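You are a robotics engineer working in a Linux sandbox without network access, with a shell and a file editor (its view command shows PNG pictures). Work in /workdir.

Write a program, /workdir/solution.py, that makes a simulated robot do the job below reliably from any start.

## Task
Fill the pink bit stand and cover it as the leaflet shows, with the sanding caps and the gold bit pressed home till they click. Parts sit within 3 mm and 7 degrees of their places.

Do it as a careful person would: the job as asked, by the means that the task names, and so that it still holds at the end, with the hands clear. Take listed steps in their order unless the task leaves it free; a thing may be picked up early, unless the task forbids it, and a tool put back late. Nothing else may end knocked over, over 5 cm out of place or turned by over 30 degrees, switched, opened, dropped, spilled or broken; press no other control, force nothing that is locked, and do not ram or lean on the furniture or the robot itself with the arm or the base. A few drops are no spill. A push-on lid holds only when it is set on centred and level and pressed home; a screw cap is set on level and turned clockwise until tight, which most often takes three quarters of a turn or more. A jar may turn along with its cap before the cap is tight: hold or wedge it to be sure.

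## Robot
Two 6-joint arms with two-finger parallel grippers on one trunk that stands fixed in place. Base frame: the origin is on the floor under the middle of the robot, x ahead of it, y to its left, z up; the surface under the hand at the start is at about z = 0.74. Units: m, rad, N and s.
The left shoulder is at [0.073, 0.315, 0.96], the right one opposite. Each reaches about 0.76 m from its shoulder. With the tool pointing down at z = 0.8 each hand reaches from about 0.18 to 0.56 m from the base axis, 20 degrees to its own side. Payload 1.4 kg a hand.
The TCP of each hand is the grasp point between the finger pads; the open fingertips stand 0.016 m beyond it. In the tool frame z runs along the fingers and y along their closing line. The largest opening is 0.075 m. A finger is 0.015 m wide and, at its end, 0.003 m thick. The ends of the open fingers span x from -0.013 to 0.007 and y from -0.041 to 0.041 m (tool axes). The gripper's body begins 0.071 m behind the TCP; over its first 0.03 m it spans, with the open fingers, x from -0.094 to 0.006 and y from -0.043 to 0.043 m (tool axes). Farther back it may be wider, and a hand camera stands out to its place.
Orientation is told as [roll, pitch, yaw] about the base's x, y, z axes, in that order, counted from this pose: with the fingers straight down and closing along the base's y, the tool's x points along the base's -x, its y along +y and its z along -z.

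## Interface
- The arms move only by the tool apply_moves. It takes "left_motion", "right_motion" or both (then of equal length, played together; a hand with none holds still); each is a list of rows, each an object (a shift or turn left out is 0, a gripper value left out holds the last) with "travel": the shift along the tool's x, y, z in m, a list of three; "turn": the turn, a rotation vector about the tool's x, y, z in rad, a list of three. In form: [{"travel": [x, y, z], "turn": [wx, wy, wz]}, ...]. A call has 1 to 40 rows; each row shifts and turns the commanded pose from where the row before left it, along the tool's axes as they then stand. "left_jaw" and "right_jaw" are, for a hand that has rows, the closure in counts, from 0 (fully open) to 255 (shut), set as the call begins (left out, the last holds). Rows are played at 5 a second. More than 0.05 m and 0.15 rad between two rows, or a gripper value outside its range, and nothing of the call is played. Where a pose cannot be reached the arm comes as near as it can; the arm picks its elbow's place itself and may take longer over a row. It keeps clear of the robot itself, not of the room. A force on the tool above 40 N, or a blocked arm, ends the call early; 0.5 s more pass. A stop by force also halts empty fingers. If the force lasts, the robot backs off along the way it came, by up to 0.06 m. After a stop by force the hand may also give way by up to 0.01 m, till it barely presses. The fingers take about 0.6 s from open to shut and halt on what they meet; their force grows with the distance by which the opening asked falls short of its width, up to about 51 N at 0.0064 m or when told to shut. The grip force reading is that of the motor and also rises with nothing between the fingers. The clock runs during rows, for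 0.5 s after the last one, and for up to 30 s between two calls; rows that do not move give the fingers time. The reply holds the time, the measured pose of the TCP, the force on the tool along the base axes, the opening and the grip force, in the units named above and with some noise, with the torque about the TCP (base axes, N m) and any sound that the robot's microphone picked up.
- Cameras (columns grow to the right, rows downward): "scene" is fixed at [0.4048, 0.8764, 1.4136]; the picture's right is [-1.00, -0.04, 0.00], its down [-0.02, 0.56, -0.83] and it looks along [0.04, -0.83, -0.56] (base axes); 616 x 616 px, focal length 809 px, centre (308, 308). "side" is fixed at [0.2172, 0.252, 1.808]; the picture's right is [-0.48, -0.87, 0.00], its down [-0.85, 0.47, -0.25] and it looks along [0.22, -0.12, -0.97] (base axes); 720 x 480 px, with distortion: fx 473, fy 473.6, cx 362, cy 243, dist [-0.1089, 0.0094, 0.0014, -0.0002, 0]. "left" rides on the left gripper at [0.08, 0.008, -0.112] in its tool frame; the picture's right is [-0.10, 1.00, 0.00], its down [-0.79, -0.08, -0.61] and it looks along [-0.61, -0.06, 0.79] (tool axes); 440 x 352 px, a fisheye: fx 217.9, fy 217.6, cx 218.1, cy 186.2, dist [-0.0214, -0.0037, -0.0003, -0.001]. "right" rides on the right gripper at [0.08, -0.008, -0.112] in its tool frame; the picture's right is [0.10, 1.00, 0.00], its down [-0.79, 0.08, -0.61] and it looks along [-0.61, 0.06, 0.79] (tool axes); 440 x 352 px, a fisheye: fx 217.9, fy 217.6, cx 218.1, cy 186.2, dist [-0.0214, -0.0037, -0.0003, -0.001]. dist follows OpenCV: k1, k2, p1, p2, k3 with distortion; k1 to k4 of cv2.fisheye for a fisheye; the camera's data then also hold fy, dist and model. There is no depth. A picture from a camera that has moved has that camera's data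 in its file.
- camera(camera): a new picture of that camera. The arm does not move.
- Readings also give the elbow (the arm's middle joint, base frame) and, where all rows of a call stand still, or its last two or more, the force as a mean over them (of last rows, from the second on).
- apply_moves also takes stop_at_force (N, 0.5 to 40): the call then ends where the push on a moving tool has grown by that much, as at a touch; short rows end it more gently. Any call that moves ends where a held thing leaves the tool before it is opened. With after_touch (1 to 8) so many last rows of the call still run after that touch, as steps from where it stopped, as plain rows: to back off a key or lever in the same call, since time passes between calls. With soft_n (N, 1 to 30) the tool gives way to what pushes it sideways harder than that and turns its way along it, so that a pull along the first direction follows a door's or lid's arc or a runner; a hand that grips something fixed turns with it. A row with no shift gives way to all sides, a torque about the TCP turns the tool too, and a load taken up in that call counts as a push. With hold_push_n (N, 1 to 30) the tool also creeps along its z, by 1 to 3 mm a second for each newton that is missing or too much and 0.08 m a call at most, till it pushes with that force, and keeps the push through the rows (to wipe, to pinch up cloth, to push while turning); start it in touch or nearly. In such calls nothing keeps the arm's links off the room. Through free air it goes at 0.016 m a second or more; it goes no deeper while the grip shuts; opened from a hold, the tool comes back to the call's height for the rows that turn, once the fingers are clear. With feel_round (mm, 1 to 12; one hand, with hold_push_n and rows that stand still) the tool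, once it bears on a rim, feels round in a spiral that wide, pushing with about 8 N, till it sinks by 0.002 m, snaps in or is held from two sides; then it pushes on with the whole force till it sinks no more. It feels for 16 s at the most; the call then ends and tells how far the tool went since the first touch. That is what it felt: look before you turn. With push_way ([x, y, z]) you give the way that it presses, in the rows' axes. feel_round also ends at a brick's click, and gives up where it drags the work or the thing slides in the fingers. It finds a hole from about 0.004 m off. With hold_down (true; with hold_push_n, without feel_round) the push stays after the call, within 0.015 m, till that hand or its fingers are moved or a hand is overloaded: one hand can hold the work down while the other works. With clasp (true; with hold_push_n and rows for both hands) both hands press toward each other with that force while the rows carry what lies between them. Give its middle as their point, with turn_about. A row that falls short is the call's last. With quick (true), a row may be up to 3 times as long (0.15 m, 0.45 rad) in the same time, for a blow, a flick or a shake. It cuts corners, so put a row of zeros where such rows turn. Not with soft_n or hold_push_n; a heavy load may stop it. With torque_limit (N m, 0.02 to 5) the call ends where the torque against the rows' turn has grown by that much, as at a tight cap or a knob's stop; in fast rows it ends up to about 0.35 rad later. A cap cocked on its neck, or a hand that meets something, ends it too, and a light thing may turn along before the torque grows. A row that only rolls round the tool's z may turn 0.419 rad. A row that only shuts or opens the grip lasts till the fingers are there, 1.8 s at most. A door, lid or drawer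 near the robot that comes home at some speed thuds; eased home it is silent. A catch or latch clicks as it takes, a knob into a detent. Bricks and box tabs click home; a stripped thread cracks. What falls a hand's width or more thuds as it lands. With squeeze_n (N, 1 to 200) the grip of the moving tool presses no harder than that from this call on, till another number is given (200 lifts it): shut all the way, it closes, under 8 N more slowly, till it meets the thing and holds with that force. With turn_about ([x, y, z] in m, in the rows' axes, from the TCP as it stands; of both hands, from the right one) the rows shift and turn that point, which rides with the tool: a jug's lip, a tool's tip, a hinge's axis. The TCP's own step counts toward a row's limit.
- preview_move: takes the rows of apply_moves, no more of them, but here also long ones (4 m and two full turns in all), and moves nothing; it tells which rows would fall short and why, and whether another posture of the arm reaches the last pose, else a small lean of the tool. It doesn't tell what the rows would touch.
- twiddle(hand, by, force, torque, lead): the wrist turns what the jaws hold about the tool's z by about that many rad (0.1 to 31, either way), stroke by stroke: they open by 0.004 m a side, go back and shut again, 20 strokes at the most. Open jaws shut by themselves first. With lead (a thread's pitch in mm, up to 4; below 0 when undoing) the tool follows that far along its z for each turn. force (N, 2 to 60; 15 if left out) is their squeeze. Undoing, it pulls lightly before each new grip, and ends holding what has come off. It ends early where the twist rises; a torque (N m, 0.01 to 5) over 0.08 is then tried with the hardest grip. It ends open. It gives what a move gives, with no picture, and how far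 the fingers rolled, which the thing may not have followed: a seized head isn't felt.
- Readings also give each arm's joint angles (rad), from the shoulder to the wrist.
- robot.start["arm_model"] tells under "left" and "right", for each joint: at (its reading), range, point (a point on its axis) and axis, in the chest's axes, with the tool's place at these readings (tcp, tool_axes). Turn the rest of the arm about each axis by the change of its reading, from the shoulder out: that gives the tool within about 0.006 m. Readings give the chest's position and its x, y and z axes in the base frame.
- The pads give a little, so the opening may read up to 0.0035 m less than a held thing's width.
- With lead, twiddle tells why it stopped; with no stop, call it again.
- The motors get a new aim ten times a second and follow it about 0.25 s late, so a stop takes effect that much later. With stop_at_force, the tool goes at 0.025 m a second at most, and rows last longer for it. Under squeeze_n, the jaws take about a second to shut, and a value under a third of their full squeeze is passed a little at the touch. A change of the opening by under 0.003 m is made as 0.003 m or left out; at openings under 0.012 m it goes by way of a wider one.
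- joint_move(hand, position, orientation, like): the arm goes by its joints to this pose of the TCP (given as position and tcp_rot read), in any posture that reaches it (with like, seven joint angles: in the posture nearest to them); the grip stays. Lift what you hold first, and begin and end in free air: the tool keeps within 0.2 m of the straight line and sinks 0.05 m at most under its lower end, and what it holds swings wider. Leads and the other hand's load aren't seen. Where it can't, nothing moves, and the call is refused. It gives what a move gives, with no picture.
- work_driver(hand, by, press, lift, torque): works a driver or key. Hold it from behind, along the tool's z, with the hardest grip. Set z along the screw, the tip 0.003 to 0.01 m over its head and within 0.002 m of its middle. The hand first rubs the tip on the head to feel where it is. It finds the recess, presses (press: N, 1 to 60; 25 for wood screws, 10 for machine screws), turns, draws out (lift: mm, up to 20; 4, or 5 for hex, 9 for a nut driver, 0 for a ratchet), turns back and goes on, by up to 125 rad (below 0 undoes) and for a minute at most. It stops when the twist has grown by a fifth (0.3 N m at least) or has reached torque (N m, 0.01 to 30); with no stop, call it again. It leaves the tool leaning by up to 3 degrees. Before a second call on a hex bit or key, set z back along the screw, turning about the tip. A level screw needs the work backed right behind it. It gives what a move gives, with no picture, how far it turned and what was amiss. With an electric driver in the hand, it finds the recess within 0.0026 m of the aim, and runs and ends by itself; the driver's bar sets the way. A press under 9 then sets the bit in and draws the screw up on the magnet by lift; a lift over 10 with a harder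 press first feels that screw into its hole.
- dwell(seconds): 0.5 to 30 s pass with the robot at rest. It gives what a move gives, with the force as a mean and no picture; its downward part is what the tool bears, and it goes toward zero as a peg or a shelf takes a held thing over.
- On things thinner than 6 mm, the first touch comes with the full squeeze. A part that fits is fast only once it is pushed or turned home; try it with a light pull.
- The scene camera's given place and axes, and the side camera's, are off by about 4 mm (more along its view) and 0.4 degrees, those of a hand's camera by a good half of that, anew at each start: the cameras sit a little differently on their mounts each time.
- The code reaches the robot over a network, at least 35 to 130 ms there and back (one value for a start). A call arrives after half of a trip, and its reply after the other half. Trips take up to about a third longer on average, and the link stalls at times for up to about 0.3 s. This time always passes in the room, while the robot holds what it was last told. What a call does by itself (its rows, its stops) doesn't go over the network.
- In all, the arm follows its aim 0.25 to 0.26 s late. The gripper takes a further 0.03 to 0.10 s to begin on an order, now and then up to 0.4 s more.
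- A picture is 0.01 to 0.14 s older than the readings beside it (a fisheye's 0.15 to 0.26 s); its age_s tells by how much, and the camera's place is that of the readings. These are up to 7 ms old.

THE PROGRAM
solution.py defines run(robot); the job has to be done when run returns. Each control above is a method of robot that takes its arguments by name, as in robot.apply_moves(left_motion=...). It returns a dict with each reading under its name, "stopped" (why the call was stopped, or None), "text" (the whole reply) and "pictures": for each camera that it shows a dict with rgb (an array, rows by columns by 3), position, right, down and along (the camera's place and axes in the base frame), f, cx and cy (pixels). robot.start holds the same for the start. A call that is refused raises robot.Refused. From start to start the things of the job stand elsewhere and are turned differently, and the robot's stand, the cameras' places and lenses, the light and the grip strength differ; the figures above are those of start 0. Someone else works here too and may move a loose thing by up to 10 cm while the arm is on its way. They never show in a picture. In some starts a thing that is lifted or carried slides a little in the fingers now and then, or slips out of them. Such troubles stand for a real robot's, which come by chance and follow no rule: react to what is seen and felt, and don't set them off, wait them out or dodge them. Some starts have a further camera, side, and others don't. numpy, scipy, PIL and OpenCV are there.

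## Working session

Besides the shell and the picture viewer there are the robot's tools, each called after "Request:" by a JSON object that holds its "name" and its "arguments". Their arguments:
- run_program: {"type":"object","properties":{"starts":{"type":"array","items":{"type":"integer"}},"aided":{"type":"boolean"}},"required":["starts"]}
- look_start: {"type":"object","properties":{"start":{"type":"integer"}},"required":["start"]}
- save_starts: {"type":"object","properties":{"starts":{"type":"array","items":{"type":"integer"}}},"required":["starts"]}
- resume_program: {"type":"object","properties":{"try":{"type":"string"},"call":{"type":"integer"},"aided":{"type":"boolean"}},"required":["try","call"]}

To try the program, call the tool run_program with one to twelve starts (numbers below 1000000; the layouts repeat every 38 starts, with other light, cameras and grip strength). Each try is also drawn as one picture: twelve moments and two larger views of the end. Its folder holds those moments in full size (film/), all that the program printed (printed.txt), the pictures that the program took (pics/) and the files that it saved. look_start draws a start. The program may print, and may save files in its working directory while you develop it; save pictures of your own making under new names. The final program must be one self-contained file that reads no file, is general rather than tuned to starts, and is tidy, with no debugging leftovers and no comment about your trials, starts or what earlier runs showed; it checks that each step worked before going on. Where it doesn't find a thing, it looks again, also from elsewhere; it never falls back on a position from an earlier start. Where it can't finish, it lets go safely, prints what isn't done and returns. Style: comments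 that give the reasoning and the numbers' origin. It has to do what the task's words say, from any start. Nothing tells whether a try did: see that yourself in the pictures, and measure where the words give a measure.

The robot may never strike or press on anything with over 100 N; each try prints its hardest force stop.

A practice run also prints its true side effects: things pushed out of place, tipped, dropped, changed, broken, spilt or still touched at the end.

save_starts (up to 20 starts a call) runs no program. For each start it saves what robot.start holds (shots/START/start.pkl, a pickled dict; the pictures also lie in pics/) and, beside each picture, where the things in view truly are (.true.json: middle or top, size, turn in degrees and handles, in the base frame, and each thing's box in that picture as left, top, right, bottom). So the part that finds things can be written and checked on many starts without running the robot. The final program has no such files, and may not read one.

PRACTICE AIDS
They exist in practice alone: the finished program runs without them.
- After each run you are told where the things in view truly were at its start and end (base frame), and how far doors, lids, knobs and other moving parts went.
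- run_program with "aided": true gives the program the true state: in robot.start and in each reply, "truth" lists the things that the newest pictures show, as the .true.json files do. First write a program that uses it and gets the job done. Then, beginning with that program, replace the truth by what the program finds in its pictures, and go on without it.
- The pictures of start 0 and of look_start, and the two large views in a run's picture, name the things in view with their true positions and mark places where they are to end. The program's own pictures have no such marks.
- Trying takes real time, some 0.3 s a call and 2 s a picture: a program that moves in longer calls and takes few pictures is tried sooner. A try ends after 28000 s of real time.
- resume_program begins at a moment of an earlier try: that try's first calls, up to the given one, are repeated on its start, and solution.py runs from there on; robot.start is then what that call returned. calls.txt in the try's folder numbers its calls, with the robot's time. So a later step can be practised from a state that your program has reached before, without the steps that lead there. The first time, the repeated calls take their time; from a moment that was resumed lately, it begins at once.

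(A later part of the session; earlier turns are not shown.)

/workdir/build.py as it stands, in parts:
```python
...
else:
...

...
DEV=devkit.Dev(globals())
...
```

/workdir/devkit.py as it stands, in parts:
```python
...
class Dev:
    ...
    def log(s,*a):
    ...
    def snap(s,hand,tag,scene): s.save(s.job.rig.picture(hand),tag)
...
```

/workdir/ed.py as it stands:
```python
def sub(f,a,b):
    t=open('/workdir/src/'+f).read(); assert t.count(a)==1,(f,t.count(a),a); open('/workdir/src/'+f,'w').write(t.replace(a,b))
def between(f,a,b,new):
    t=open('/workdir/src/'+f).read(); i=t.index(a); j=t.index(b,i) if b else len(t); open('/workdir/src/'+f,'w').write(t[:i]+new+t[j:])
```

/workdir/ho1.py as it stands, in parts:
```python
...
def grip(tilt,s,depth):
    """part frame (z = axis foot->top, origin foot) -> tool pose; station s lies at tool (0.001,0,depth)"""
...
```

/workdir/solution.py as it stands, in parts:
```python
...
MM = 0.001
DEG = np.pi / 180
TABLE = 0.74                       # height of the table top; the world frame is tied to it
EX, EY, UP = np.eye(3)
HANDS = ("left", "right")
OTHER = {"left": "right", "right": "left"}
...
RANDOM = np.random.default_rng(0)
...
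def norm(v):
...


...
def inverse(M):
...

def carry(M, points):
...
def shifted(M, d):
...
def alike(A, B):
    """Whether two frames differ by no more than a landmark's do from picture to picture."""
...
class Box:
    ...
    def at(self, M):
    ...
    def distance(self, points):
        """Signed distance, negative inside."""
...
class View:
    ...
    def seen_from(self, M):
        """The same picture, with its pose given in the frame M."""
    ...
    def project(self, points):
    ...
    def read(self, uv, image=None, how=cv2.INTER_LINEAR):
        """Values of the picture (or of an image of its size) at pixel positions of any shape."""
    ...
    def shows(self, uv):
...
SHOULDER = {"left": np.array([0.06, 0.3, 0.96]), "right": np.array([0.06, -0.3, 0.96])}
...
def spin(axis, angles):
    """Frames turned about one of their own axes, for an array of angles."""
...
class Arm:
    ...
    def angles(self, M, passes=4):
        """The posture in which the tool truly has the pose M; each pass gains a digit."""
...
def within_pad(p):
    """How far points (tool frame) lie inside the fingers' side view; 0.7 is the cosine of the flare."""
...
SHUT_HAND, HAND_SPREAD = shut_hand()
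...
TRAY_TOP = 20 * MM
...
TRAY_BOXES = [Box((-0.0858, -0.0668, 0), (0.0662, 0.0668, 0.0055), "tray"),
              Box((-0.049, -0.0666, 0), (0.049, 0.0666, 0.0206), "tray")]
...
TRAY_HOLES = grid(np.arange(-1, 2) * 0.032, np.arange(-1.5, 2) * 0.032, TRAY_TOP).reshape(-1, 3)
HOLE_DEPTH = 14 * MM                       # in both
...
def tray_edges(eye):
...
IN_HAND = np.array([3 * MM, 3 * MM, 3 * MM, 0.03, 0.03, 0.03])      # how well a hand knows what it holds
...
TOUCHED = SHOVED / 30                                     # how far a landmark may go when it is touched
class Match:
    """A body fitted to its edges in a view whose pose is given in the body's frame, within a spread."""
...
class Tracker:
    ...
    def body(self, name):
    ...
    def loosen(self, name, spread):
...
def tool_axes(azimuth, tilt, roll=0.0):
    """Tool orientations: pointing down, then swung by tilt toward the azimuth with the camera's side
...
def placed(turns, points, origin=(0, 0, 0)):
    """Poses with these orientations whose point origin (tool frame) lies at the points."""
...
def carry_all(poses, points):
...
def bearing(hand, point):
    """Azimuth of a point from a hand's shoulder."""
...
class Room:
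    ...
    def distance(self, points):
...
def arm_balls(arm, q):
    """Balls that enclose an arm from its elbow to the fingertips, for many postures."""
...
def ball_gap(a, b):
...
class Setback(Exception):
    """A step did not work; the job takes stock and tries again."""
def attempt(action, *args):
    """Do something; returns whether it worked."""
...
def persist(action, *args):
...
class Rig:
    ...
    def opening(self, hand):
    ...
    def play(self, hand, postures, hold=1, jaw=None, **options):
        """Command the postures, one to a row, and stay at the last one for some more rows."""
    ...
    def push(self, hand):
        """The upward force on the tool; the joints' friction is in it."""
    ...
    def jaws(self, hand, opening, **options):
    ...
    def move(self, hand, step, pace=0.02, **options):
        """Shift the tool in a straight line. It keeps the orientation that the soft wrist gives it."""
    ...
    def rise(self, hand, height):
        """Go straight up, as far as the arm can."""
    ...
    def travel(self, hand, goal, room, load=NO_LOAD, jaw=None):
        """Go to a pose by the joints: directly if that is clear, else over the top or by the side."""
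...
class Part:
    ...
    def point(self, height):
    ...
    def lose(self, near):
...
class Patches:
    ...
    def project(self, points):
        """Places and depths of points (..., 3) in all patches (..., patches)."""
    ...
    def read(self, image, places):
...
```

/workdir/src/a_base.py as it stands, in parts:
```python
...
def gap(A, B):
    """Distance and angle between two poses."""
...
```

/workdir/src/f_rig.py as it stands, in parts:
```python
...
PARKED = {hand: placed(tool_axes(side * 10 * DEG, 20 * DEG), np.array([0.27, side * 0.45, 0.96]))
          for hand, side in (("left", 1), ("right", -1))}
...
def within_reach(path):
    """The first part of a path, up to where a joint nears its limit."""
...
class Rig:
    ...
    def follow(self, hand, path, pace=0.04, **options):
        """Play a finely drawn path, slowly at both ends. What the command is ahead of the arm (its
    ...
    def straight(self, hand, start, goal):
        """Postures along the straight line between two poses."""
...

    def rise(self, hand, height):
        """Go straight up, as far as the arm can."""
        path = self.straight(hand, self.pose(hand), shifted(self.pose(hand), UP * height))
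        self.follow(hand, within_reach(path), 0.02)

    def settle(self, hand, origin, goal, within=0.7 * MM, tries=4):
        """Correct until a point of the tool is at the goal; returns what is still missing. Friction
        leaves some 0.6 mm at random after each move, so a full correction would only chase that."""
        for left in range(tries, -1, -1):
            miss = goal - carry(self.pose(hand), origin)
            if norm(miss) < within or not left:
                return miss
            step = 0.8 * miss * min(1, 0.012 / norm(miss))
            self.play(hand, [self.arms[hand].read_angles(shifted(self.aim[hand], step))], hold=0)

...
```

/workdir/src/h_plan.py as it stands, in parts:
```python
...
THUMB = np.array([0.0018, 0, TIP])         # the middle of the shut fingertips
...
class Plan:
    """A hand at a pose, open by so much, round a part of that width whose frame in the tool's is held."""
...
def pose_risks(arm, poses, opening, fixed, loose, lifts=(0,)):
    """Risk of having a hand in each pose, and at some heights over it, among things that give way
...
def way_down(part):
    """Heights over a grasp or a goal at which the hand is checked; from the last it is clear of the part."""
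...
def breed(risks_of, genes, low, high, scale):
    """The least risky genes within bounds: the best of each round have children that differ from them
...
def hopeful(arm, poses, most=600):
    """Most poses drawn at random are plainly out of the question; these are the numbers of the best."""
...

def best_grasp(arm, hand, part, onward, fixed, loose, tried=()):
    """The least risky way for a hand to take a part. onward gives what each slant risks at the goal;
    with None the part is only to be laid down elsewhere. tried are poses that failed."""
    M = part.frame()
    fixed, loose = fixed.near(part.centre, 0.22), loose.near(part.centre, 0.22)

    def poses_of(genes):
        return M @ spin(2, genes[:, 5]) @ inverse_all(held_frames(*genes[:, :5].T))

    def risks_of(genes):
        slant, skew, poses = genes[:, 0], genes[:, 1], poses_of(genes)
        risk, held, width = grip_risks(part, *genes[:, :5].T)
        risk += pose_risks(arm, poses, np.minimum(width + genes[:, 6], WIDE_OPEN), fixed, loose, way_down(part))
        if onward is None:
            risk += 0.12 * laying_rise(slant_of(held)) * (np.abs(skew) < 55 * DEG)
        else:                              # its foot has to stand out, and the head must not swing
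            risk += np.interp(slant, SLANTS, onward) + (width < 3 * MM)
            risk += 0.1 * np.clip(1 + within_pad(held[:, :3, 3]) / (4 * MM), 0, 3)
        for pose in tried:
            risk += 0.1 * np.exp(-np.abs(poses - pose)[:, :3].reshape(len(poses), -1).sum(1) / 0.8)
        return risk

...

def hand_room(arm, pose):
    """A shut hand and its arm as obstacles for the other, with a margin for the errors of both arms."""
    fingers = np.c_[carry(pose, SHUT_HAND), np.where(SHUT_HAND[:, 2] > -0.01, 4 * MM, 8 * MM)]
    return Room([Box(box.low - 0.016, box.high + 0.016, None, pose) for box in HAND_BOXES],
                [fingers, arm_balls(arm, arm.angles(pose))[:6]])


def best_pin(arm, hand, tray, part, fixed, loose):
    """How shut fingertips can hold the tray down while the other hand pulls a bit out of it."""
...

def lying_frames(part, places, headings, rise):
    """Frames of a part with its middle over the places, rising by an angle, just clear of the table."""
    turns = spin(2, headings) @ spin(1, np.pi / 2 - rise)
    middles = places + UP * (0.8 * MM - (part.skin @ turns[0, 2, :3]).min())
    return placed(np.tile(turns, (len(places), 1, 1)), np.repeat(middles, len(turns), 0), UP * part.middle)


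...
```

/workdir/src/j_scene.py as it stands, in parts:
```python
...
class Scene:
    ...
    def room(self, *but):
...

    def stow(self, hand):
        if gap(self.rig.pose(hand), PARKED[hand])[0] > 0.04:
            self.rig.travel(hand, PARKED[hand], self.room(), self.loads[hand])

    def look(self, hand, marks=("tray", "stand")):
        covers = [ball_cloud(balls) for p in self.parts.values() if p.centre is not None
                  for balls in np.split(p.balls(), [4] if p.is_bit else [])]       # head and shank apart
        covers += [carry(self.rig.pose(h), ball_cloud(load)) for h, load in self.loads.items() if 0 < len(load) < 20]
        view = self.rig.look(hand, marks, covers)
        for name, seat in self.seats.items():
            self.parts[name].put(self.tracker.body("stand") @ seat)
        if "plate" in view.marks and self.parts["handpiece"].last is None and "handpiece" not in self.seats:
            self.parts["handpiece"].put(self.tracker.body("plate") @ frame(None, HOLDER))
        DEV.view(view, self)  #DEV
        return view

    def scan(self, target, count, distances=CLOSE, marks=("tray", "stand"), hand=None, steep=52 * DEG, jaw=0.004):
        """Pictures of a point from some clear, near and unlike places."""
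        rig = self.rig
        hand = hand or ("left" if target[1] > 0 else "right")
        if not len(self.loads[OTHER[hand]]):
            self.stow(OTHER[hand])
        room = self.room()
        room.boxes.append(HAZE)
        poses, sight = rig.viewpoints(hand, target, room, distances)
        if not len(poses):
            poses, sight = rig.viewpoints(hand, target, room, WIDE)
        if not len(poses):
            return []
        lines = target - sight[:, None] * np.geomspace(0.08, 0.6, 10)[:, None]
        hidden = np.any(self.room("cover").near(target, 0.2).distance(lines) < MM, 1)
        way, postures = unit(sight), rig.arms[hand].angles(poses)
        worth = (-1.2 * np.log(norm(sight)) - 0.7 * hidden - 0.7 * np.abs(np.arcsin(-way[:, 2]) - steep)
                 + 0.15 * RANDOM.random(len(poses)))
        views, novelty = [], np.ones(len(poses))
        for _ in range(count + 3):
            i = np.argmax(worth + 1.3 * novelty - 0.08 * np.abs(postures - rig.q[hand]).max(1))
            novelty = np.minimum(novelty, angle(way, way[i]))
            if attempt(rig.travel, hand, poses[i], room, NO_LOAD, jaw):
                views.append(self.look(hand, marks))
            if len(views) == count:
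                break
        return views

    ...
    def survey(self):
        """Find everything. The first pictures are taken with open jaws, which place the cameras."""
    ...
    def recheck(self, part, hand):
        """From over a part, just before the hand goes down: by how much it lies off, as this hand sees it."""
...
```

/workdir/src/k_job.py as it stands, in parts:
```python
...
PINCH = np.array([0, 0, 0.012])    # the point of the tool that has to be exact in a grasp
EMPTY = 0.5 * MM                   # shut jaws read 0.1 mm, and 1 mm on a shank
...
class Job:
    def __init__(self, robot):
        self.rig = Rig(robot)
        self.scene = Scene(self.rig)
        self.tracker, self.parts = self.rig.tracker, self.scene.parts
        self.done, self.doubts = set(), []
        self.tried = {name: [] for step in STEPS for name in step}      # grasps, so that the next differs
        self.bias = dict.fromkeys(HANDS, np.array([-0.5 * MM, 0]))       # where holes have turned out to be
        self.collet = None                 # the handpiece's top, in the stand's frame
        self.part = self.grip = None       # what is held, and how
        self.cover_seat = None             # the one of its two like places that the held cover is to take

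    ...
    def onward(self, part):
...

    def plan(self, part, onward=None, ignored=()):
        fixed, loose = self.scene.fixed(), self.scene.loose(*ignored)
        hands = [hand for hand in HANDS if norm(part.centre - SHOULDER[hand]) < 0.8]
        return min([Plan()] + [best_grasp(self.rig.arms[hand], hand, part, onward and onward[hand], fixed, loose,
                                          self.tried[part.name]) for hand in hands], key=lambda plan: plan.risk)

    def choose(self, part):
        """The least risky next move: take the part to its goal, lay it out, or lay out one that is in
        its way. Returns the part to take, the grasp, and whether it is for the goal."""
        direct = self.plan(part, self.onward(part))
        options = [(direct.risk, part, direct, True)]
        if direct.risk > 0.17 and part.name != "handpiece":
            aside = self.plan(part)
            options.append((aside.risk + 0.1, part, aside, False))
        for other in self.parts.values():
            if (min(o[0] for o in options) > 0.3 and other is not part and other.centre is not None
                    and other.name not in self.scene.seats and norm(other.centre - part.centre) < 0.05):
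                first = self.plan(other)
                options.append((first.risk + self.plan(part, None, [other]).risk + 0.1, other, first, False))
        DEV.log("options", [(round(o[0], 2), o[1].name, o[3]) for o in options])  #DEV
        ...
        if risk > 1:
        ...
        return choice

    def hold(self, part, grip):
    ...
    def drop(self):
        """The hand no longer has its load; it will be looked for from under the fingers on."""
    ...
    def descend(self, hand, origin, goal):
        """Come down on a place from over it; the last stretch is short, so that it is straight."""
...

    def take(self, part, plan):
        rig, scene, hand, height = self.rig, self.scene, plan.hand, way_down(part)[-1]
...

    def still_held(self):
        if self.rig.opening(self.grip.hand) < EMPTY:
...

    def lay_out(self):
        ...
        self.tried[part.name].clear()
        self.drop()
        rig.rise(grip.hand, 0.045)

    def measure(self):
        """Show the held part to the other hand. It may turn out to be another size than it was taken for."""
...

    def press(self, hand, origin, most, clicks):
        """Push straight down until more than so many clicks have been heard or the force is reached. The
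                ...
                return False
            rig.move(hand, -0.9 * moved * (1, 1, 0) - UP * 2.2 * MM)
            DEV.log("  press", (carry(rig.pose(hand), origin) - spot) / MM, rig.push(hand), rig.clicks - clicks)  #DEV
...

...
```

```bash
cd /workdir && cat > /tmp/e.py <<'EOF'
from ed import *
between('h_plan.py','def hand_room(arm, pose):','def lying_frames','''def best_pin(arm, hand, tray, part, fixed, loose, puller):
    """How shut fingertips can hold the tray down while the other arm, given as balls, pulls at a part."""
    base, block = TRAY_BOXES
    bit = carry(inverse(tray), part.centre)[:2]

    def poses_of(genes):
        x, y, azimuth, tilt, roll = genes.T
        poses = placed(tool_axes(azimuth, tilt) @ spin(2, roll), carry(tray, np.c_[x, y, 0 * x]), THUMB)
        poses[:, 2, 3] += TRAY_TOP + 4 * MM - (carry_all(poses, SHUT_HAND[:12])[..., 2].min(1) - TABLE)
        return poses

    def risks_of(genes):
        poses, away = poses_of(genes), genes[:, :2] - bit
        # The tray would tip about the edge beyond the fingertips, which have the shorter lever.
        lever = (np.where(away > 0, base.high[:2], base.low[:2]) - genes[:, :2]) / (away + 1e-9)
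        apart = ball_gap(arm_balls(arm, arm.angles(poses, 1)), puller)
        return (pose_risks(arm, poses, 0, fixed, loose, (0, 0.008, 0.02, 0.04)) + 0.1 / (0.3 + lever.min(1))
                + 0.05 * genes[:, 3] ** 2 + 25 * np.maximum(0.016 - apart, 0))

    # Genes: x and y on the tray, azimuth, tilt, and the roll about the fingers.
    ahead = bearing(hand, part.centre)
    low = np.r_[block.low[:2] + 10 * MM, ahead - 1.2, 0, -2]
    high = np.r_[block.high[:2] - 10 * MM, ahead + 1.2, 62 * DEG, 2]
    genes = RANDOM.uniform(low, high, (6000, 5))
    genes = genes[hopeful(arm, poses_of(genes))]
    risk, best = breed(risks_of, genes, low, high, np.array([8 * MM, 8 * MM, 0.15, 0.08, 0.2]))
    return Plan(risk, hand, poses_of(best)[0], 0)


''')
sub('h_plan.py','def best_grasp(arm, hand, part, onward, fixed, loose, tried=()):','def best_grasp(arm, hand, part, onward, fixed, loose, tried, firm):')
sub('h_plan.py','''tried are poses that failed."""''','''tried are poses that failed. For a firm pull
    the pads have to reach past the head's lower end, as it creeps out of them a little."""''')
sub('h_plan.py','''        for pose in tried:
''','''        if firm:
            head = carry_all(held, np.outer(part.profile[0, 0] + np.array([1, 8]) * MM, UP))
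            risk += 40 * np.maximum(4 * MM - within_pad(head).min(1), 0) + 0.1 * slant ** 2 + np.abs(skew)
        for pose in tried:
''')
between('k_job.py','    def plan(self, part, onward=None','    def choose','''    def wedged(self, part):
        """Whether a bit sticks in the tray's block beside the holes, or has come out of a hole before."""
        foot, neck = carry(inverse(self.tracker.body("tray")), [part.point(0), part.point(HOLE_DEPTH)])
        astray = norm((TRAY_HOLES - neck)[:, :2]).min() > 2 * MM or self.tried[part.name]
        return bool(part.is_bit and part.axis[2] > 0.6 and TRAY_BOXES[1].distance(foot) < 0.5 * MM and astray)

    def plan(self, part, onward=None, ignored=()):
        """A hand at full stretch is too soft to pull at a wedged bit."""
        fixed, loose, firm = self.scene.fixed(), self.scene.loose(*ignored), self.wedged(part)
        reach = {hand: norm(part.centre - SHOULDER[hand]) for hand in HANDS}
        hands = [hand for hand in HANDS if reach[hand] <= (min(reach.values()) if firm else 0.8)]
        plans = [best_grasp(self.rig.arms[hand], hand, part, onward and onward[hand], fixed, loose,
                            self.tried[part.name], firm) for hand in hands]
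        return min([Plan(), *plans], key=lambda plan: plan.risk)

''')
sub('k_job.py','or has come out of a hole before','or has withstood a plain pull')
between('k_job.py','    def take(self, part, plan):','    def still_held','''    def pin_tray(self, part, plan):
        """Hold the loose tray down with the hand that the plan leaves free, if there is room for it."""
        rig, scene, hand = self.rig, self.scene, OTHER[plan.hand]
        arm, tray = rig.arms[plan.hand], self.tracker.body("tray")
        puller = np.concatenate([arm_balls(arm, arm.angles(shifted(plan.pose, UP * h))) for h in (0, 0.04)])
        pin = best_pin(rig.arms[hand], hand, tray, part, scene.fixed(), scene.loose(), puller)
        DEV.log("pin", pin.risk, (carry(pin.pose, THUMB) - part.centre) / MM, pin.pose[:3, 2])  #DEV
        if pin.risk > 0.7:
            return
        scene.stow(plan.hand)
        rig.travel(hand, shifted(pin.pose, UP * 0.04), scene.room(), jaw=0)
        scene.look(hand)
        if not alike(tray, self.tracker.body("tray")):
            raise Setback("the tray is no longer where it was")
        self.descend(hand, THUMB, carry(pin.pose, THUMB))
        self.press(hand, THUMB, 14, rig.clicks, 5 * MM)

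    def draw_out(self, hand):
        """A wedged shank withstands a jerk, but yields to a steady pull by some 0.05 mm a second. The hand
        keeps 3 mm ahead of it, as its camera tells: that is about what the arm flexes before the tray lifts."""
        rig = self.rig
        tray = self.scene.sight_tray(hand, self.tracker.body("tray"))
        start = carry(rig.pose(hand), PINCH)
        spot = carry(inverse(tray), start)
        for _ in range(150):
            ahead = carry(tray, spot)[2] - start[2]
            drawn = carry(rig.pose(hand), PINCH)[2] - start[2] - ahead
            DEV.draw(self, ahead, drawn, tray)  #DEV
            if drawn > HOLE_DEPTH + 6 * MM and ahead < 1.5 * MM:
                return
            step = np.clip(min(3 * MM - ahead, (rig.push(hand) + 13) * 0.5 * MM), -2 * MM, 3 * MM)
            rig.move(hand, UP * step, hold=1 if step > 1.5 * MM else 38)
            self.still_held()
            tray = self.scene.sight_tray(hand, tray)
        rig.jaws(hand, self.grip.opening)
        raise Setback("the " + self.part.name + " does not come out of the tray")

    def take(self, part, plan):
        rig, scene, hand, height = self.rig, self.scene, plan.hand, way_down(part)[-1]
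        DEV.plan("take", part, plan)  #DEV
        wedged = self.wedged(part)
        self.tried[part.name].append(plan.pose)
        scene.stow(OTHER[hand])
        if wedged:
            self.pin_tray(part, plan)
        rig.travel(hand, shifted(plan.pose, UP * height), scene.room(), jaw=plan.opening)
        shift = scene.recheck(part, hand)
        self.descend(hand, PINCH, carry(plan.pose, PINCH) + shift)
        DEV.log("miss", (carry(plan.pose, PINCH) + shift - carry(rig.pose(hand), PINCH)) / MM, "push", rig.push(hand))  #DEV
        DEV.snap(hand, "down", scene)  #DEV
        rig.play(hand, [], hold=6, jaw=0, squeeze_n=25 if part.is_cap else 200)
        self.tracker.loosen("tray", TOUCHED * (6 if wedged else 1))
        width = rig.opening(hand)
        DEV.log("width", width / MM, "planned", round(plan.width / MM, 1))  #DEV
        if not EMPTY < width < plan.width + 5 * MM:
            if width <= EMPTY:
                scene.ghosts.append(part.centre)
            rig.jaws(hand, plan.opening)
            raise Setback("the fingers did not close on the " + part.name)
        way = part.axis if part.is_bit and part.axis[2] > 0.8 else UP         # out of its hole
        part.lose(part.centre)
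        self.hold(part, plan)
        if wedged:
            self.draw_out(hand)
        else:
            rig.move(hand, way * 0.5 * height, 0.01)
        rig.rise(hand, 0.6 * height)
        if rig.pose(OTHER[hand])[2, 3] < TABLE + 0.1:
            rig.rise(OTHER[hand], 0.08)
        self.still_held()

''')
sub('k_job.py','def press(self, hand, origin, most, clicks):','def press(self, hand, origin, most, clicks, step=2.2 * MM):')
sub('k_job.py','- UP * 2.2 * MM)','- UP * step)')
sub('j_scene.py','''    def scan(self, target,''','''    def sight_tray(self, hand, guess):
        """The tray's frame while it is pulled at. It need not lie flat then, so nothing is learnt from it."""
        view = self.look(hand, ())
        local = view.seen_from(guess)
        edges = tray_edges(local.eye)
        if local.shows(local.project(edges.point)).sum() < 25:
            return guess
        match = Match(local, edges, np.diag((0.5 * IN_HAND) ** 2))
        DEV.log("   tray share", match.share, match.support)  #DEV
        return view.pose @ match.seen if match.share > 0.3 else guess

    def scan(self, target,''')
EOF
python /tmp/e.py && cat >> devkit.py <<'EOF'
    def draw(s,job,ahead,drawn,tray):
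        rig=job.rig; h=job.grip.hand; t=s.T.get(job.part.name,{}); G=s.G
        s.log('draw t',round(rig.reply['time_s']),'ahead',round(ahead*1000,1),'drawn',round(drawn*1000,1),'F',rig.reply[h+'_contact_force'],'pin',rig.push(G['OTHER'][h]),'op',rig.opening(h)*1000,'tilt',np.degrees(G['angle'](tray[:3,2],(0,0,1))),'true',t.get('centre'),t.get('tilt'),'ref',s.T.get('small mandrel',{}).get('centre'))
EOF
cat > exp_g.py <<'EOF'
def work(self):
    self.scene.survey()
    names=[n for n,p in self.parts.items() if p.centre is not None and self.wedged(p)]
    DEV.log('wedged',names); print('wedged',names)
    for name in names:
        for k in range(3):
            DEV.log("=====", name, k, "t", self.rig.reply["time_s"])
            if not attempt(self.install,self.parts[name]) and not persist(self.get_clear): persist(self.let_go)
            if name in self.done: break
Job.work=work
_fin=run
EOF
sed -i '$d' exp_g.py; python build.py dev "$(cat exp_g.py)"; cat > smoke.py <<'EOF'
"""offline: undefined names in the built file"""
import ast,builtins,sys,symtable
t=open('solution.py').read(); G=set(dir(builtins)); tab=symtable.symtable(t,'s','exec'); G|={s.get_name() for s in tab.get_symbols() if s.is_assigned() or s.is_imported() or s.is_namespace()}
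used=set()
def walk(b):
    for s in b.get_symbols():
        if s.is_global() and s.is_referenced():
            used.add(s.get_name())
            if s.get_name() not in G: print('undefined',s.get_name(),'in',b.get_name())
    for c in b.get_children(): walk(c)
walk(tab)
if len(sys.argv)>1:
    tree=ast.parse(t); attrs={n.attr for n in ast.walk(tree) if isinstance(n,ast.Attribute) and isinstance(n.ctx,ast.Load)}; names={n.id for n in ast.walk(tree) if isinstance(n,ast.Name) and isinstance(n.ctx,ast.Load)}
    print('unused',sorted(G-set(dir(builtins))-names),[n.name for n in ast.walk(tree) if isinstance(n,ast.FunctionDef) and n.name not in attrs|names and not n.name.startswith('__')])
    print('long',[i+1 for i,l in enumerate(t.splitlines()) if len(l)>120])
EOF
python smoke.py
```

```text
2774 lines
```

Request:
{"name": "run_program", "arguments": {"starts": [2,35], "aided": true}}

```text
start 2: the program ran to its end; ended at 374 s after 150 calls; force stops 0; side effects: none; picture: runs/037_start2/film.png
truly, at the start (base frame, m): bit stand middle [0.461, -0.027, 0.765], turned -139.0 degrees; orange polisher middle [0.56, 0.188, 0.747], turned 136.0 degrees; blue polisher middle [0.522, 0.238, 0.769], turned -90.0 degrees; green polisher middle [0.494, 0.178, 0.768], turned 108.0 degrees; yellow polisher middle [0.49, 0.206, 0.767], turned -90.0 degrees; pink polisher middle [0.522, 0.142, 0.769], turned -90.0 degrees; white polisher middle [0.458, 0.238, 0.767], turned -90.0 degrees; small mandrel middle [0.522, 0.174, 0.765], turned -90.0 degrees; medium mandrel middle [0.426, 0.262, 0.754], turned 81.0 degrees; large mandrel middle [0.591, 0.167, 0.748], turned -137.0 degrees; purple brush bit middle [0.522, 0.206, 0.767], turned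 -90.0 degrees; red felt bit middle [0.562, 0.227, 0.746], turned 175.0 degrees; drill handpiece middle [0.579, -0.226, 0.799], turned -87.0 degrees; clear dust cover middle [0.431, -0.345, 0.782], turned 61.0 degrees; small sanding cap middle [0.422, 0.15, 0.753], turned -90.0 degrees; medium sanding cap middle [0.617, 0.186, 0.746], turned 58.0 degrees
truly, at the end (base frame, m): bit stand middle [0.461, -0.027, 0.765], turned -139.0 degrees; orange polisher middle [0.561, 0.187, 0.747], turned 140.0 degrees; blue polisher middle [0.522, 0.234, 0.769], turned -91.0 degrees; green polisher middle [0.492, 0.163, 0.768], turned 173.0 degrees; yellow polisher middle [0.489, 0.203, 0.767], turned -91.0 degrees; pink polisher middle [0.52, 0.138, 0.769], turned -91.0 degrees; white polisher middle [0.458, 0.236, 0.767], turned -91.0 degrees; small mandrel middle [0.52, 0.17, 0.765], turned -91.0 degrees; medium mandrel middle [0.426, 0.257, 0.747], turned 50.0 degrees; large mandrel middle [0.591, 0.167, 0.748], turned -137.0 degrees; purple brush bit middle [0.521, 0.202, 0.767], turned -91.0 degrees; red felt bit middle [0.564, 0.227, 0.746], turned 175.0 degrees; drill handpiece middle [0.579, -0.226, 0.799], turned -87.0 degrees; clear dust cover middle [0.431, -0.345, 0.782], turned 61.0 degrees; small sanding cap middle [0.42, 0.148, 0.753], turned -91.0 degrees; medium sanding cap middle [0.617, 0.186, 0.746], turned 58.0 degrees
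wedged ['green', 'pink']
Setback: no clear way for the right hand
Setback: no clear way for the right hand
Setback: no clear way for the right hand
Setback: no clear way for the right hand
Setback: no clear way for the right hand
Setback: no clear way for the right hand
Setback: no clear way for the right hand
Setback: no clear way for the right hand
Setback: no clear way for the right hand
Not done: orange, blue, green, yellow, pink, white, small mandrel, medium mandrel, large mandrel, small cap, medium cap, large cap, purple, red, cover, handpiece, gold
t 374 cpu 19 calls 150 views 48

start 35: the program ran to its end; ended at 427 s after 196 calls; force stops 0; side effects: none; picture: runs/037_start35/film.png
truly, at the start (base frame, m): bit stand middle [0.476, 0.063, 0.765], turned -91.0 degrees; orange polisher middle [0.557, 0.292, 0.747], turned 116.0 degrees; blue polisher middle [0.513, 0.348, 0.769], turned 23.0 degrees; green polisher middle [0.578, 0.253, 0.746], turned 165.0 degrees; yellow polisher middle [0.551, 0.229, 0.748], turned 1.0 degrees; pink polisher middle [0.522, 0.242, 0.769], turned -90.0 degrees; white polisher middle [0.458, 0.338, 0.767], turned -90.0 degrees; small mandrel middle [0.522, 0.274, 0.765], turned -90.0 degrees; medium mandrel middle [0.458, 0.306, 0.767], turned -90.0 degrees; large mandrel middle [0.412, 0.367, 0.748], turned -93.0 degrees; purple brush bit middle [0.465, 0.364, 0.746], turned 93.0 degrees; red felt bit middle [0.458, 0.274, 0.766], turned -90.0 degrees; drill handpiece middle [0.579, -0.139, 0.799], turned -87.0 degrees; clear dust cover middle [0.468, -0.228, 0.783], turned -54.0 degrees; small sanding cap middle [0.566, 0.353, 0.745], turned 15.0 degrees; medium sanding cap middle [0.421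, 0.299, 0.752], turned 80.0 degrees
truly, at the end (base frame, m): bit stand middle [0.476, 0.063, 0.765], turned -91.0 degrees; orange polisher middle [0.567, 0.279, 0.746], turned 151.0 degrees; blue polisher middle [0.493, 0.133, 0.77], turned -36.0 degrees; green polisher middle [0.578, 0.253, 0.746], turned 165.0 degrees; yellow polisher middle [0.537, 0.21, 0.748], turned -4.0 degrees; pink polisher middle [0.507, 0.229, 0.769], turned -86.0 degrees; white polisher middle [0.459, 0.334, 0.767], turned -104.0 degrees; small mandrel middle [0.512, 0.261, 0.765], turned -94.0 degrees; medium mandrel middle [0.454, 0.303, 0.767], turned -104.0 degrees; large mandrel middle [0.411, 0.369, 0.748], turned -89.0 degrees; purple brush bit middle [0.466, 0.369, 0.746], turned 88.0 degrees; red felt bit middle [0.449, 0.271, 0.767], turned -99.0 degrees; drill handpiece middle [0.579, -0.139, 0.799], turned -87.0 degrees; clear dust cover middle [0.468, -0.228, 0.783], turned -54.0 degrees; small sanding cap middle [0.574, 0.354, 0.745], turned 15.0 degrees; medium sanding cap middle [0.397, 0.26, 0.752], turned -112.0 degrees
wedged ['blue']
Not done: orange, green, yellow, pink, white, small mandrel, medium mandrel, large mandrel, small cap, medium cap, large cap, purple, red, cover, handpiece, gold
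t 427 cpu 16 calls 196 views 58
```

```bash
cd /workdir; for r in runs/037_*; do echo == $r; grep -v "^  \[v\|^  fit\|^lost\|tray share\|  press" $r/log.txt | cut -c1-190 | head -60; done
```

```text
== runs/037_start2
wedged ['green', 'pink']
===== green 0 t 86.6
options [(np.float64(0.02), 'green', True)]
take green left risk 0.02 slant -10 w 12.0 open 26 z [0.03, 0.17, -0.98] foot [-6.1  0.  37.4] h [27.]
pin 0.15 [-44.5  30.  -12.1] [ 0.8  0.2 -0.5]
recheck 0.74 1.0 [ 0.4 -0.8  0. ] ['tray']
miss [0.2 0.3 0. ] push 1.4
width 10.5 planned 12.0
draw t 147 ahead 0.0 drawn 0.0 F [-3.5, 2.0, -0.1] pin 13.8 op 10.5 tilt 0.91 true [0.494, 0.178, 0.768] 0 ref [0.522, 0.174, 0.765]
draw t 148 ahead 0.6 drawn -0.1 F [0.8, 0.0, -1.8] pin 14.5 op 10.5 tilt 1.09 true [0.494, 0.178, 0.768] 0 ref [0.522, 0.174, 0.765]
draw t 149 ahead 1.1 drawn -0.2 F [-0.6, 1.7, -5.1] pin 14.2 op 10.5 tilt 1.1 true [0.494, 0.178, 0.768] 0 ref [0.522, 0.174, 0.765]
draw t 150 ahead 1.2 drawn 0.0 F [-0.4, 0.4, -6.7] pin 13.3 op 10.5 tilt 1.02 true [0.494, 0.178, 0.768] 0 ref [0.522, 0.174, 0.765]
draw t 151 ahead 1.9 drawn 0.1 F [5.2, -1.7, -7.9] pin 13.7 op 10.5 tilt 1.07 true [0.494, 0.178, 0.768] 1 ref [0.522, 0.174, 0.766]
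draw t 160 ahead 1.9 drawn 0.7 F [3.8, 0.3, -9.6] pin 13.8 op 10.5 tilt 1.09 true [0.494, 0.178, 0.769] 1 ref [0.522, 0.174, 0.766]
draw t 168 ahead 2.1 drawn 1.0 F [2.5, 0.0, -11.2] pin 12.6 op 10.5 tilt 1.4 true [0.494, 0.178, 0.769] 1 ref [0.522, 0.174, 0.766]
draw t 176 ahead 1.9 drawn 2.0 F [2.6, 1.4, -11.4] pin 12.5 op 10.5 tilt 1.25 true [0.494, 0.178, 0.77] 1 ref [0.522, 0.174, 0.766]
draw t 185 ahead 1.8 drawn 2.6 F [2.2, 1.2, -11.0] pin 13.6 op 10.5 tilt 1.29 true [0.494, 0.178, 0.771] 1 ref [0.522, 0.174, 0.766]
draw t 193 ahead 2.0 drawn 3.3 F [1.2, 0.8, -11.0] pin 12.5 op 10.5 tilt 1.33 true [0.494, 0.178, 0.771] 1 ref [0.523, 0.174, 0.766]
draw t 202 ahead 2.4 drawn 3.8 F [2.3, 1.3, -11.5] pin 12.3 op 10.5 tilt 1.29 true [0.494, 0.178, 0.772] 1 ref [0.523, 0.174, 0.766]
draw t 210 ahead 1.8 drawn 4.9 F [3.2, 0.4, -10.8] pin 12.5 op 10.5 tilt 1.07 true [0.494, 0.178, 0.773] 1 ref [0.523, 0.174, 0.766]
draw t 218 ahead 2.1 drawn 5.4 F [4.3, -1.1, -11.1] pin 13.0 op 10.5 tilt 1.2 true [0.494, 0.178, 0.773] 1 ref [0.523, 0.174, 0.766]
draw t 227 ahead 2.7 drawn 6.3 F [-0.1, 2.1, -11.6] pin 11.6 op 10.5 tilt 0.95 true [0.494, 0.177, 0.775] 1 ref [0.523, 0.174, 0.766]
draw t 235 ahead 2.6 drawn 6.8 F [4.0, -0.5, -11.3] pin 13.0 op 10.5 tilt 1.03 true [0.494, 0.177, 0.775] 1 ref [0.523, 0.174, 0.766]
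draw t 244 ahead 2.6 drawn 7.6 F [-1.5, 3.1, -10.3] pin 12.5 op 10.5 tilt 0.47 true [0.494, 0.177, 0.776] 1 ref [0.523, 0.173, 0.766]
draw t 252 ahead 2.2 drawn 8.2 F [2.6, 0.5, -9.8] pin 11.3 op 10.5 tilt 0.84 true [0.494, 0.177, 0.776] 1 ref [0.523, 0.173, 0.766]
draw t 260 ahead 2.0 drawn 8.8 F [1.8, 1.3, -10.9] pin 11.8 op 10.5 tilt 1.1 true [0.494, 0.176, 0.777] 1 ref [0.523, 0.173, 0.766]
draw t 269 ahead 2.0 drawn 9.6 F [2.4, 1.4, -10.2] pin 13.1 op 10.5 tilt 1.17 true [0.494, 0.176, 0.777] 1 ref [0.523, 0.173, 0.766]
draw t 277 ahead 2.0 drawn 10.4 F [1.7, 1.4, -10.6] pin 11.8 op 10.5 tilt 1.05 true [0.494, 0.176, 0.778] 1 ref [0.523, 0.173, 0.766]
draw t 286 ahead 2.7 drawn 10.9 F [-1.2, 2.8, -9.5] pin 12.2 op 10.5 tilt 0.8 true [0.494, 0.176, 0.779] 1 ref [0.523, 0.173, 0.767]
draw t 294 ahead 2.3 drawn 11.4 F [-0.4, 2.1, -9.3] pin 11.9 op 10.5 tilt 0.82 true [0.494, 0.175, 0.779] 1 ref [0.523, 0.172, 0.766]
draw t 303 ahead 2.3 drawn 12.2 F [-0.3, 2.5, -10.3] pin 12.5 op 10.5 tilt 0.93 true [0.494, 0.175, 0.78] 1 ref [0.523, 0.172, 0.766]
draw t 311 ahead 2.2 drawn 12.8 F [2.5, 0.3, -10.9] pin 12.3 op 10.5 tilt 0.95 true [0.493, 0.175, 0.78] 1 ref [0.522, 0.171, 0.766]
draw t 320 ahead 2.4 drawn 13.2 F [2.9, -0.3, -9.7] pin 12.5 op 10.5 tilt 1.19 true [0.493, 0.174, 0.781] 1 ref [0.522, 0.171, 0.766]
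draw t 328 ahead 1.1 drawn 22.2 F [-0.8, 0.2, -2.3] pin 11.1 op 11.0 tilt 1.26 true [0.493, 0.178, 0.79] 1 ref [0.522, 0.17, 0.765]
!!!!! SETBACK no clear way for the right hand
lay green left risk 0.15 slant -10 w 12.0 open 18 z [-0.32, 0.84, -0.44] foot [-6.1  0.  37.4] h [1.5]
!!!!! SETBACK no clear way for the right hand
lay green left risk 0.15 slant -10 w 12.0 open 18 z [-0.32, 0.84, -0.44] foot [-6.1  0.  37.4] h [1.5]
!!!!! SETBACK no clear way for the right hand
lay green left risk 0.15 slant -10 w 12.0 open 18 z [-0.32, 0.84, -0.44] foot [-6.1  0.  37.4] h [1.5]
!!!!! SETBACK no clear way for the right hand
===== green 1 t 362.1
!!!!! SETBACK no clear way for the right hand
===== green 2 t 362.1
!!!!! SETBACK no clear way for the right hand
===== pink 0 t 362.1
!!!!! SETBACK no clear way for the right hand
===== pink 1 t 362.1
!!!!! SETBACK no clear way for the right hand
===== pink 2 t 362.1
!!!!! SETBACK no clear way for the right hand
== runs/037_start35
wedged ['blue']
===== blue 0 t 94.4
options [(np.float64(0.01), 'blue', True)]
take blue left risk 0.01 slant -0 w 12.0 open 30 z [-0.0, 0.0, -1.0] foot [-1.6  0.  37.9] h [27.3]
pin 0.19 [-64.1 -85.5 -15.4] [ 0.4  0.6 -0.7]
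recheck 0.76 1.0 [ 1.2 -1.6  0. ] ['tray']
miss [-0.6  0.2  0.1] push 1.1
width 10.5 planned 12.0
draw t 158 ahead 0.0 drawn 0.0 F [2.6, 0.4, 0.7] pin 14.0 op 10.5 tilt 0.59 true [0.516, 0.347, 0.769] 1 ref [0.523, 0.276, 0.765]
draw t 159 ahead 0.4 drawn -0.0 F [-1.2, 0.3, -3.2] pin 15.0 op 10.5 tilt 0.83 true [0.516, 0.348, 0.77] 1 ref [0.523, 0.276, 0.766]
draw t 160 ahead 1.8 drawn 0.2 F [-1.2, 0.5, -4.1] pin 14.2 op 10.5 tilt 0.57 true [0.516, 0.348, 0.771] 1 ref [0.524, 0.275, 0.766]
draw t 169 ahead 1.2 drawn 2.8 F [-0.8, 1.3, -3.9] pin 12.0 op 10.5 tilt 0.95 true [0.523, 0.348, 0.77] 5 ref [0.525, 0.273, 0.765]
draw t 170 ahead 1.2 drawn 3.2 F [-1.7, 0.2, -5.0] pin 12.6 op 10.5 tilt 0.33 true [0.523, 0.349, 0.771] 5 ref [0.525, 0.273, 0.765]
draw t 171 ahead 1.4 drawn 3.7 F [5.9, 1.0, -6.9] pin 11.5 op 10.5 tilt 0.19 true [0.523, 0.348, 0.771] 5 ref [0.525, 0.273, 0.765]
draw t 172 ahead 2.3 drawn 3.8 F [2.2, 0.4, -8.4] pin 12.3 op 10.5 tilt 0.21 true [0.524, 0.348, 0.771] 5 ref [0.526, 0.273, 0.766]
draw t 181 ahead 2.2 drawn 5.0 F [3.2, 1.7, -7.6] pin 11.9 op 10.5 tilt 0.21 true [0.524, 0.348, 0.773] 5 ref [0.526, 0.272, 0.766]
draw t 189 ahead 2.8 drawn 6.1 F [1.7, 0.9, -6.4] pin 13.3 op 10.5 tilt 0.51 true [0.524, 0.348, 0.775] 5 ref [0.526, 0.272, 0.766]
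draw t 198 ahead 2.2 drawn 7.3 F [2.9, 0.8, -5.7] pin 12.4 op 10.5 tilt 0.33 true [0.524, 0.348, 0.775] 5 ref [0.526, 0.272, 0.766]
draw t 206 ahead 2.0 drawn 9.7 F [1.9, 0.6, -5.7] pin 10.9 op 10.9 tilt 0.55 true [0.526, 0.347, 0.776] 2 ref [0.524, 0.27, 0.766]
draw t 215 ahead 1.0 drawn 11.1 F [3.5, 0.3, -3.9] pin 12.3 op 10.5 tilt 0.52 true [0.521, 0.347, 0.775] 3 ref [0.521, 0.27, 0.765]
draw t 216 ahead 1.0 drawn 11.9 F [-1.0, 1.5, -8.7] pin 11.6 op 10.5 tilt 0.72 true [0.522, 0.347, 0.775] 3 ref [0.521, 0.269, 0.766]
draw t 217 ahead 1.4 drawn 12.5 F [3.3, 1.8, -7.0] pin 12.1 op 10.5 tilt 0.74 true [0.522, 0.347, 0.776] 3 ref [0.521, 0.269, 0.766]
draw t 218 ahead 1.4 drawn 13.4 F [2.3, 0.1, -8.3] pin 11.9 op 10.5 tilt 0.79 true [0.522, 0.347, 0.776] 3 ref [0.521, 0.269, 0.766]
draw t 219 ahead 2.9 drawn 14.1 F [0.8, 0.4, -8.5] pin 12.4 op 10.5 tilt 1.35 true [0.523, 0.347, 0.777] 3 ref [0.521, 0.268, 0.766]
draw t 228 ahead 3.1 drawn 15.0 F [-1.9, 1.2, -6.6] pin 12.0 op 10.5 tilt 1.3 true [0.523, 0.347, 0.779] 2 ref [0.522, 0.266, 0.766]
draw t 236 ahead 2.5 drawn 15.7 F [0.0, 0.9, -6.6] pin 12.1 op 10.5 tilt 1.11 true [0.523, 0.346, 0.779] 2 ref [0.521, 0.265, 0.766]
draw t 245 ahead 2.2 drawn 16.2 F [0.6, 0.7, -6.9] pin 12.3 op 10.5 tilt 0.92 true [0.523, 0.346, 0.779] 2 ref [0.521, 0.265, 0.766]
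draw t 253 ahead 2.0 drawn 17.0 F [4.7, 1.5, -6.5] pin 11.9 op 10.5 tilt 0.88 true [0.523, 0.346, 0.779] 2 ref [0.521, 0.264, 0.766]
draw t 262 ahead 2.1 drawn 17.9 F [2.3, 0.9, -6.5] pin 12.1 op 10.5 tilt 0.97 true [0.522, 0.346, 0.78] 1 ref [0.52, 0.264, 0.766]
draw t 270 ahead 2.6 drawn 18.3 F [1.7, -0.1, -7.4] pin 11.7 op 10.5 tilt 1.12 true [0.522, 0.346, 0.781] 1 ref [0.52, 0.264, 0.766]
draw t 279 ahead 2.4 drawn 18.7 F [1.6, 1.1, -7.2] pin 13.7 op 10.5 tilt 1.16 true [0.522, 0.346, 0.781] 1 ref [0.52, 0.264, 0.766]
draw t 287 ahead 2.6 drawn 19.4 F [2.9, 0.9, -7.2] pin 12.1 op 10.5 tilt 1.01 true [0.522, 0.346, 0.782] 1 ref [0.52, 0.264, 0.766]
draw t 296 ahead 2.4 drawn 20.0 F [3.6, 1.8, -6.3] pin 11.5 op 10.5 tilt 0.9 true [0.521, 0.346, 0.782] 1 ref [0.52, 0.264, 0.766]
draw t 304 ahead 2.8 drawn 20.9 F [0.0, 1.3, -6.7] pin 10.7 op 10.2 tilt 1.45 true [0.521, 0.346, 0.784] 1 ref [0.52, 0.264, 0.766]
draw t 313 ahead 2.7 drawn 21.2 F [0.2, 0.0, -6.3] pin 11.8 op 10.2 tilt 1.36 true [0.521, 0.346, 0.784] 1 ref [0.52, 0.263, 0.766]
draw t 321 ahead 2.6 drawn 21.5 F [2.0, 1.9, -7.2] pin 12.6 op 10.2 tilt 1.42 true [0.521, 0.345, 0.784] 1 ref [0.519, 0.262, 0.766]
draw t 330 ahead 2.0 drawn 22.3 F [4.3, 0.4, -5.8] pin 11.9 op 10.2 tilt 1.36 true [0.52, 0.345, 0.784] 1 ref [0.519, 0.263, 0.766]
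draw t 338 ahead 1.5 drawn 23.6 F [5.0, 0.1, -6.5] pin 11.0 op 10.2 tilt 1.29 true [0.52, 0.345, 0.785] 1 ref [0.519, 0.263, 0.766]
  gauge blue 0.94 foot shift [-2.6  0.   8.8] swing 2
goal risk 0.0 slant 1
poke [-0.5  0. ] [-0.   0.1] [-0.2  0. ] depth 4.0 lag 4.3 push 5.4 
poke [-1.5  0. ] [-1.7 -0.1] [-1.6  0.2] depth 3.1 lag 2.5 push 6.2 
poke [-0.5 -1. ] [ 0.1 -0.4] [-0.8 -0. ] depth 3.6 lag 4.7 push 8.3 
poke [-0.2  1.2] [0.3 1.1] [-1.1  0.4] depth 4.7 lag 3.6 push 8.4 
poke [-0.8 -1.2] [-0.8 -0.2] [-0.8 -0.1] depth 3.7 lag 2.0 push 6.3 
poke [ 1.2 -0.2] [ 1.5 -0.8] [1.4 0. ] depth 10.2 lag 0.8 push -0.2 
seat blue 0.7 0.6 2.6 [ 0.2  0.9 -1.1] 0
```

```bash
cd /workdir && cat > /tmp/e.py <<'EOF'
from ed import *
between('k_job.py','        for _ in range(150):\n            ahead','        rig.jaws(hand, self.grip.opening)','''        for _ in range(150):
            ahead = carry(tray, spot)[2] - start[2]
            moved = carry(rig.pose(hand), PINCH) - start
            DEV.draw(self, ahead, moved[2] - ahead, tray)  #DEV
            if moved[2] - ahead > 2 * HOLE_DEPTH:          # the head may have crept as far in the fingers
                return
            step = np.clip(min(3 * MM - ahead, (rig.push(hand) + 13) * 0.5 * MM), -2 * MM, 3 * MM)
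            rig.move(hand, UP * step - 0.4 * moved * (1, 1, 0), hold=1 if step > 1.5 * MM else 38)
            self.still_held()
            tray = self.scene.sight_tray(hand, tray)
''')
sub('k_job.py','''            rig.move(hand, way * 0.5 * height, 0.01)
        rig.rise(hand, 0.6 * height)
        if rig.pose(OTHER[hand])[2, 3] < TABLE + 0.1:
            rig.rise(OTHER[hand], 0.08)
        self.still_held()
''','''            rig.move(hand, way * 0.5 * height, 0.01)
        rig.rise(hand, 0.6 * height)
        self.unpin()
        self.still_held()
''')
sub('k_job.py','''        self.descend(hand, THUMB, carry(pin.pose, THUMB))
        self.press(hand, THUMB, 14, rig.clicks, 5 * MM)
''','''        self.pinning = hand
        self.descend(hand, THUMB, carry(pin.pose, THUMB))
        self.press(hand, THUMB, 14, rig.clicks, 5 * MM)

    def unpin(self):
        """The hand that holds the tray goes up and then backward, away from the other."""
        rig, hand, self.pinning = self.rig, self.pinning, None
        if hand:
            for _ in range(2):                 # the first stage mostly unbends the arm
                rig.rise(hand, 0.025)
            rig.shift(hand, -0.09 * rig.pose(hand)[:3, 2])
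''')
sub('k_job.py','''        self.cover_seat = None  ''','''        self.pinning = None                # the hand that holds the tray down
        self.cover_seat = None  ''')
sub('k_job.py','''            self.drop()
        for hand in HANDS:
            if rig.pose''','''            self.drop()
        self.unpin()
        for hand in HANDS:
            if rig.pose''')
between('f_rig.py','    def rise(self, hand, height):','    def settle','''    def shift(self, hand, step):
        """Shift the tool in a straight line, as far as the arm can."""
        self.follow(hand, within_reach(self.straight(hand, self.pose(hand), shifted(self.pose(hand), step))), 0.02)

    def rise(self, hand, height):
        self.shift(hand, UP * height)

''')
between('j_scene.py','    def stow(self, hand):','    def look','''    def stow(self, hand):
        """Park a hand. If the other is in its way, that one goes first."""
        def park(hand):
            if gap(self.rig.pose(hand), PARKED[hand])[0] > 0.04:
                self.rig.travel(hand, PARKED[hand], self.room(), self.loads[hand])

        if not attempt(park, hand):
            park(OTHER[hand])
            park(hand)

''')
EOF
python /tmp/e.py && python build.py dev "$(cat exp_g.py)" && python smoke.py
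```

```text
2792 lines
```

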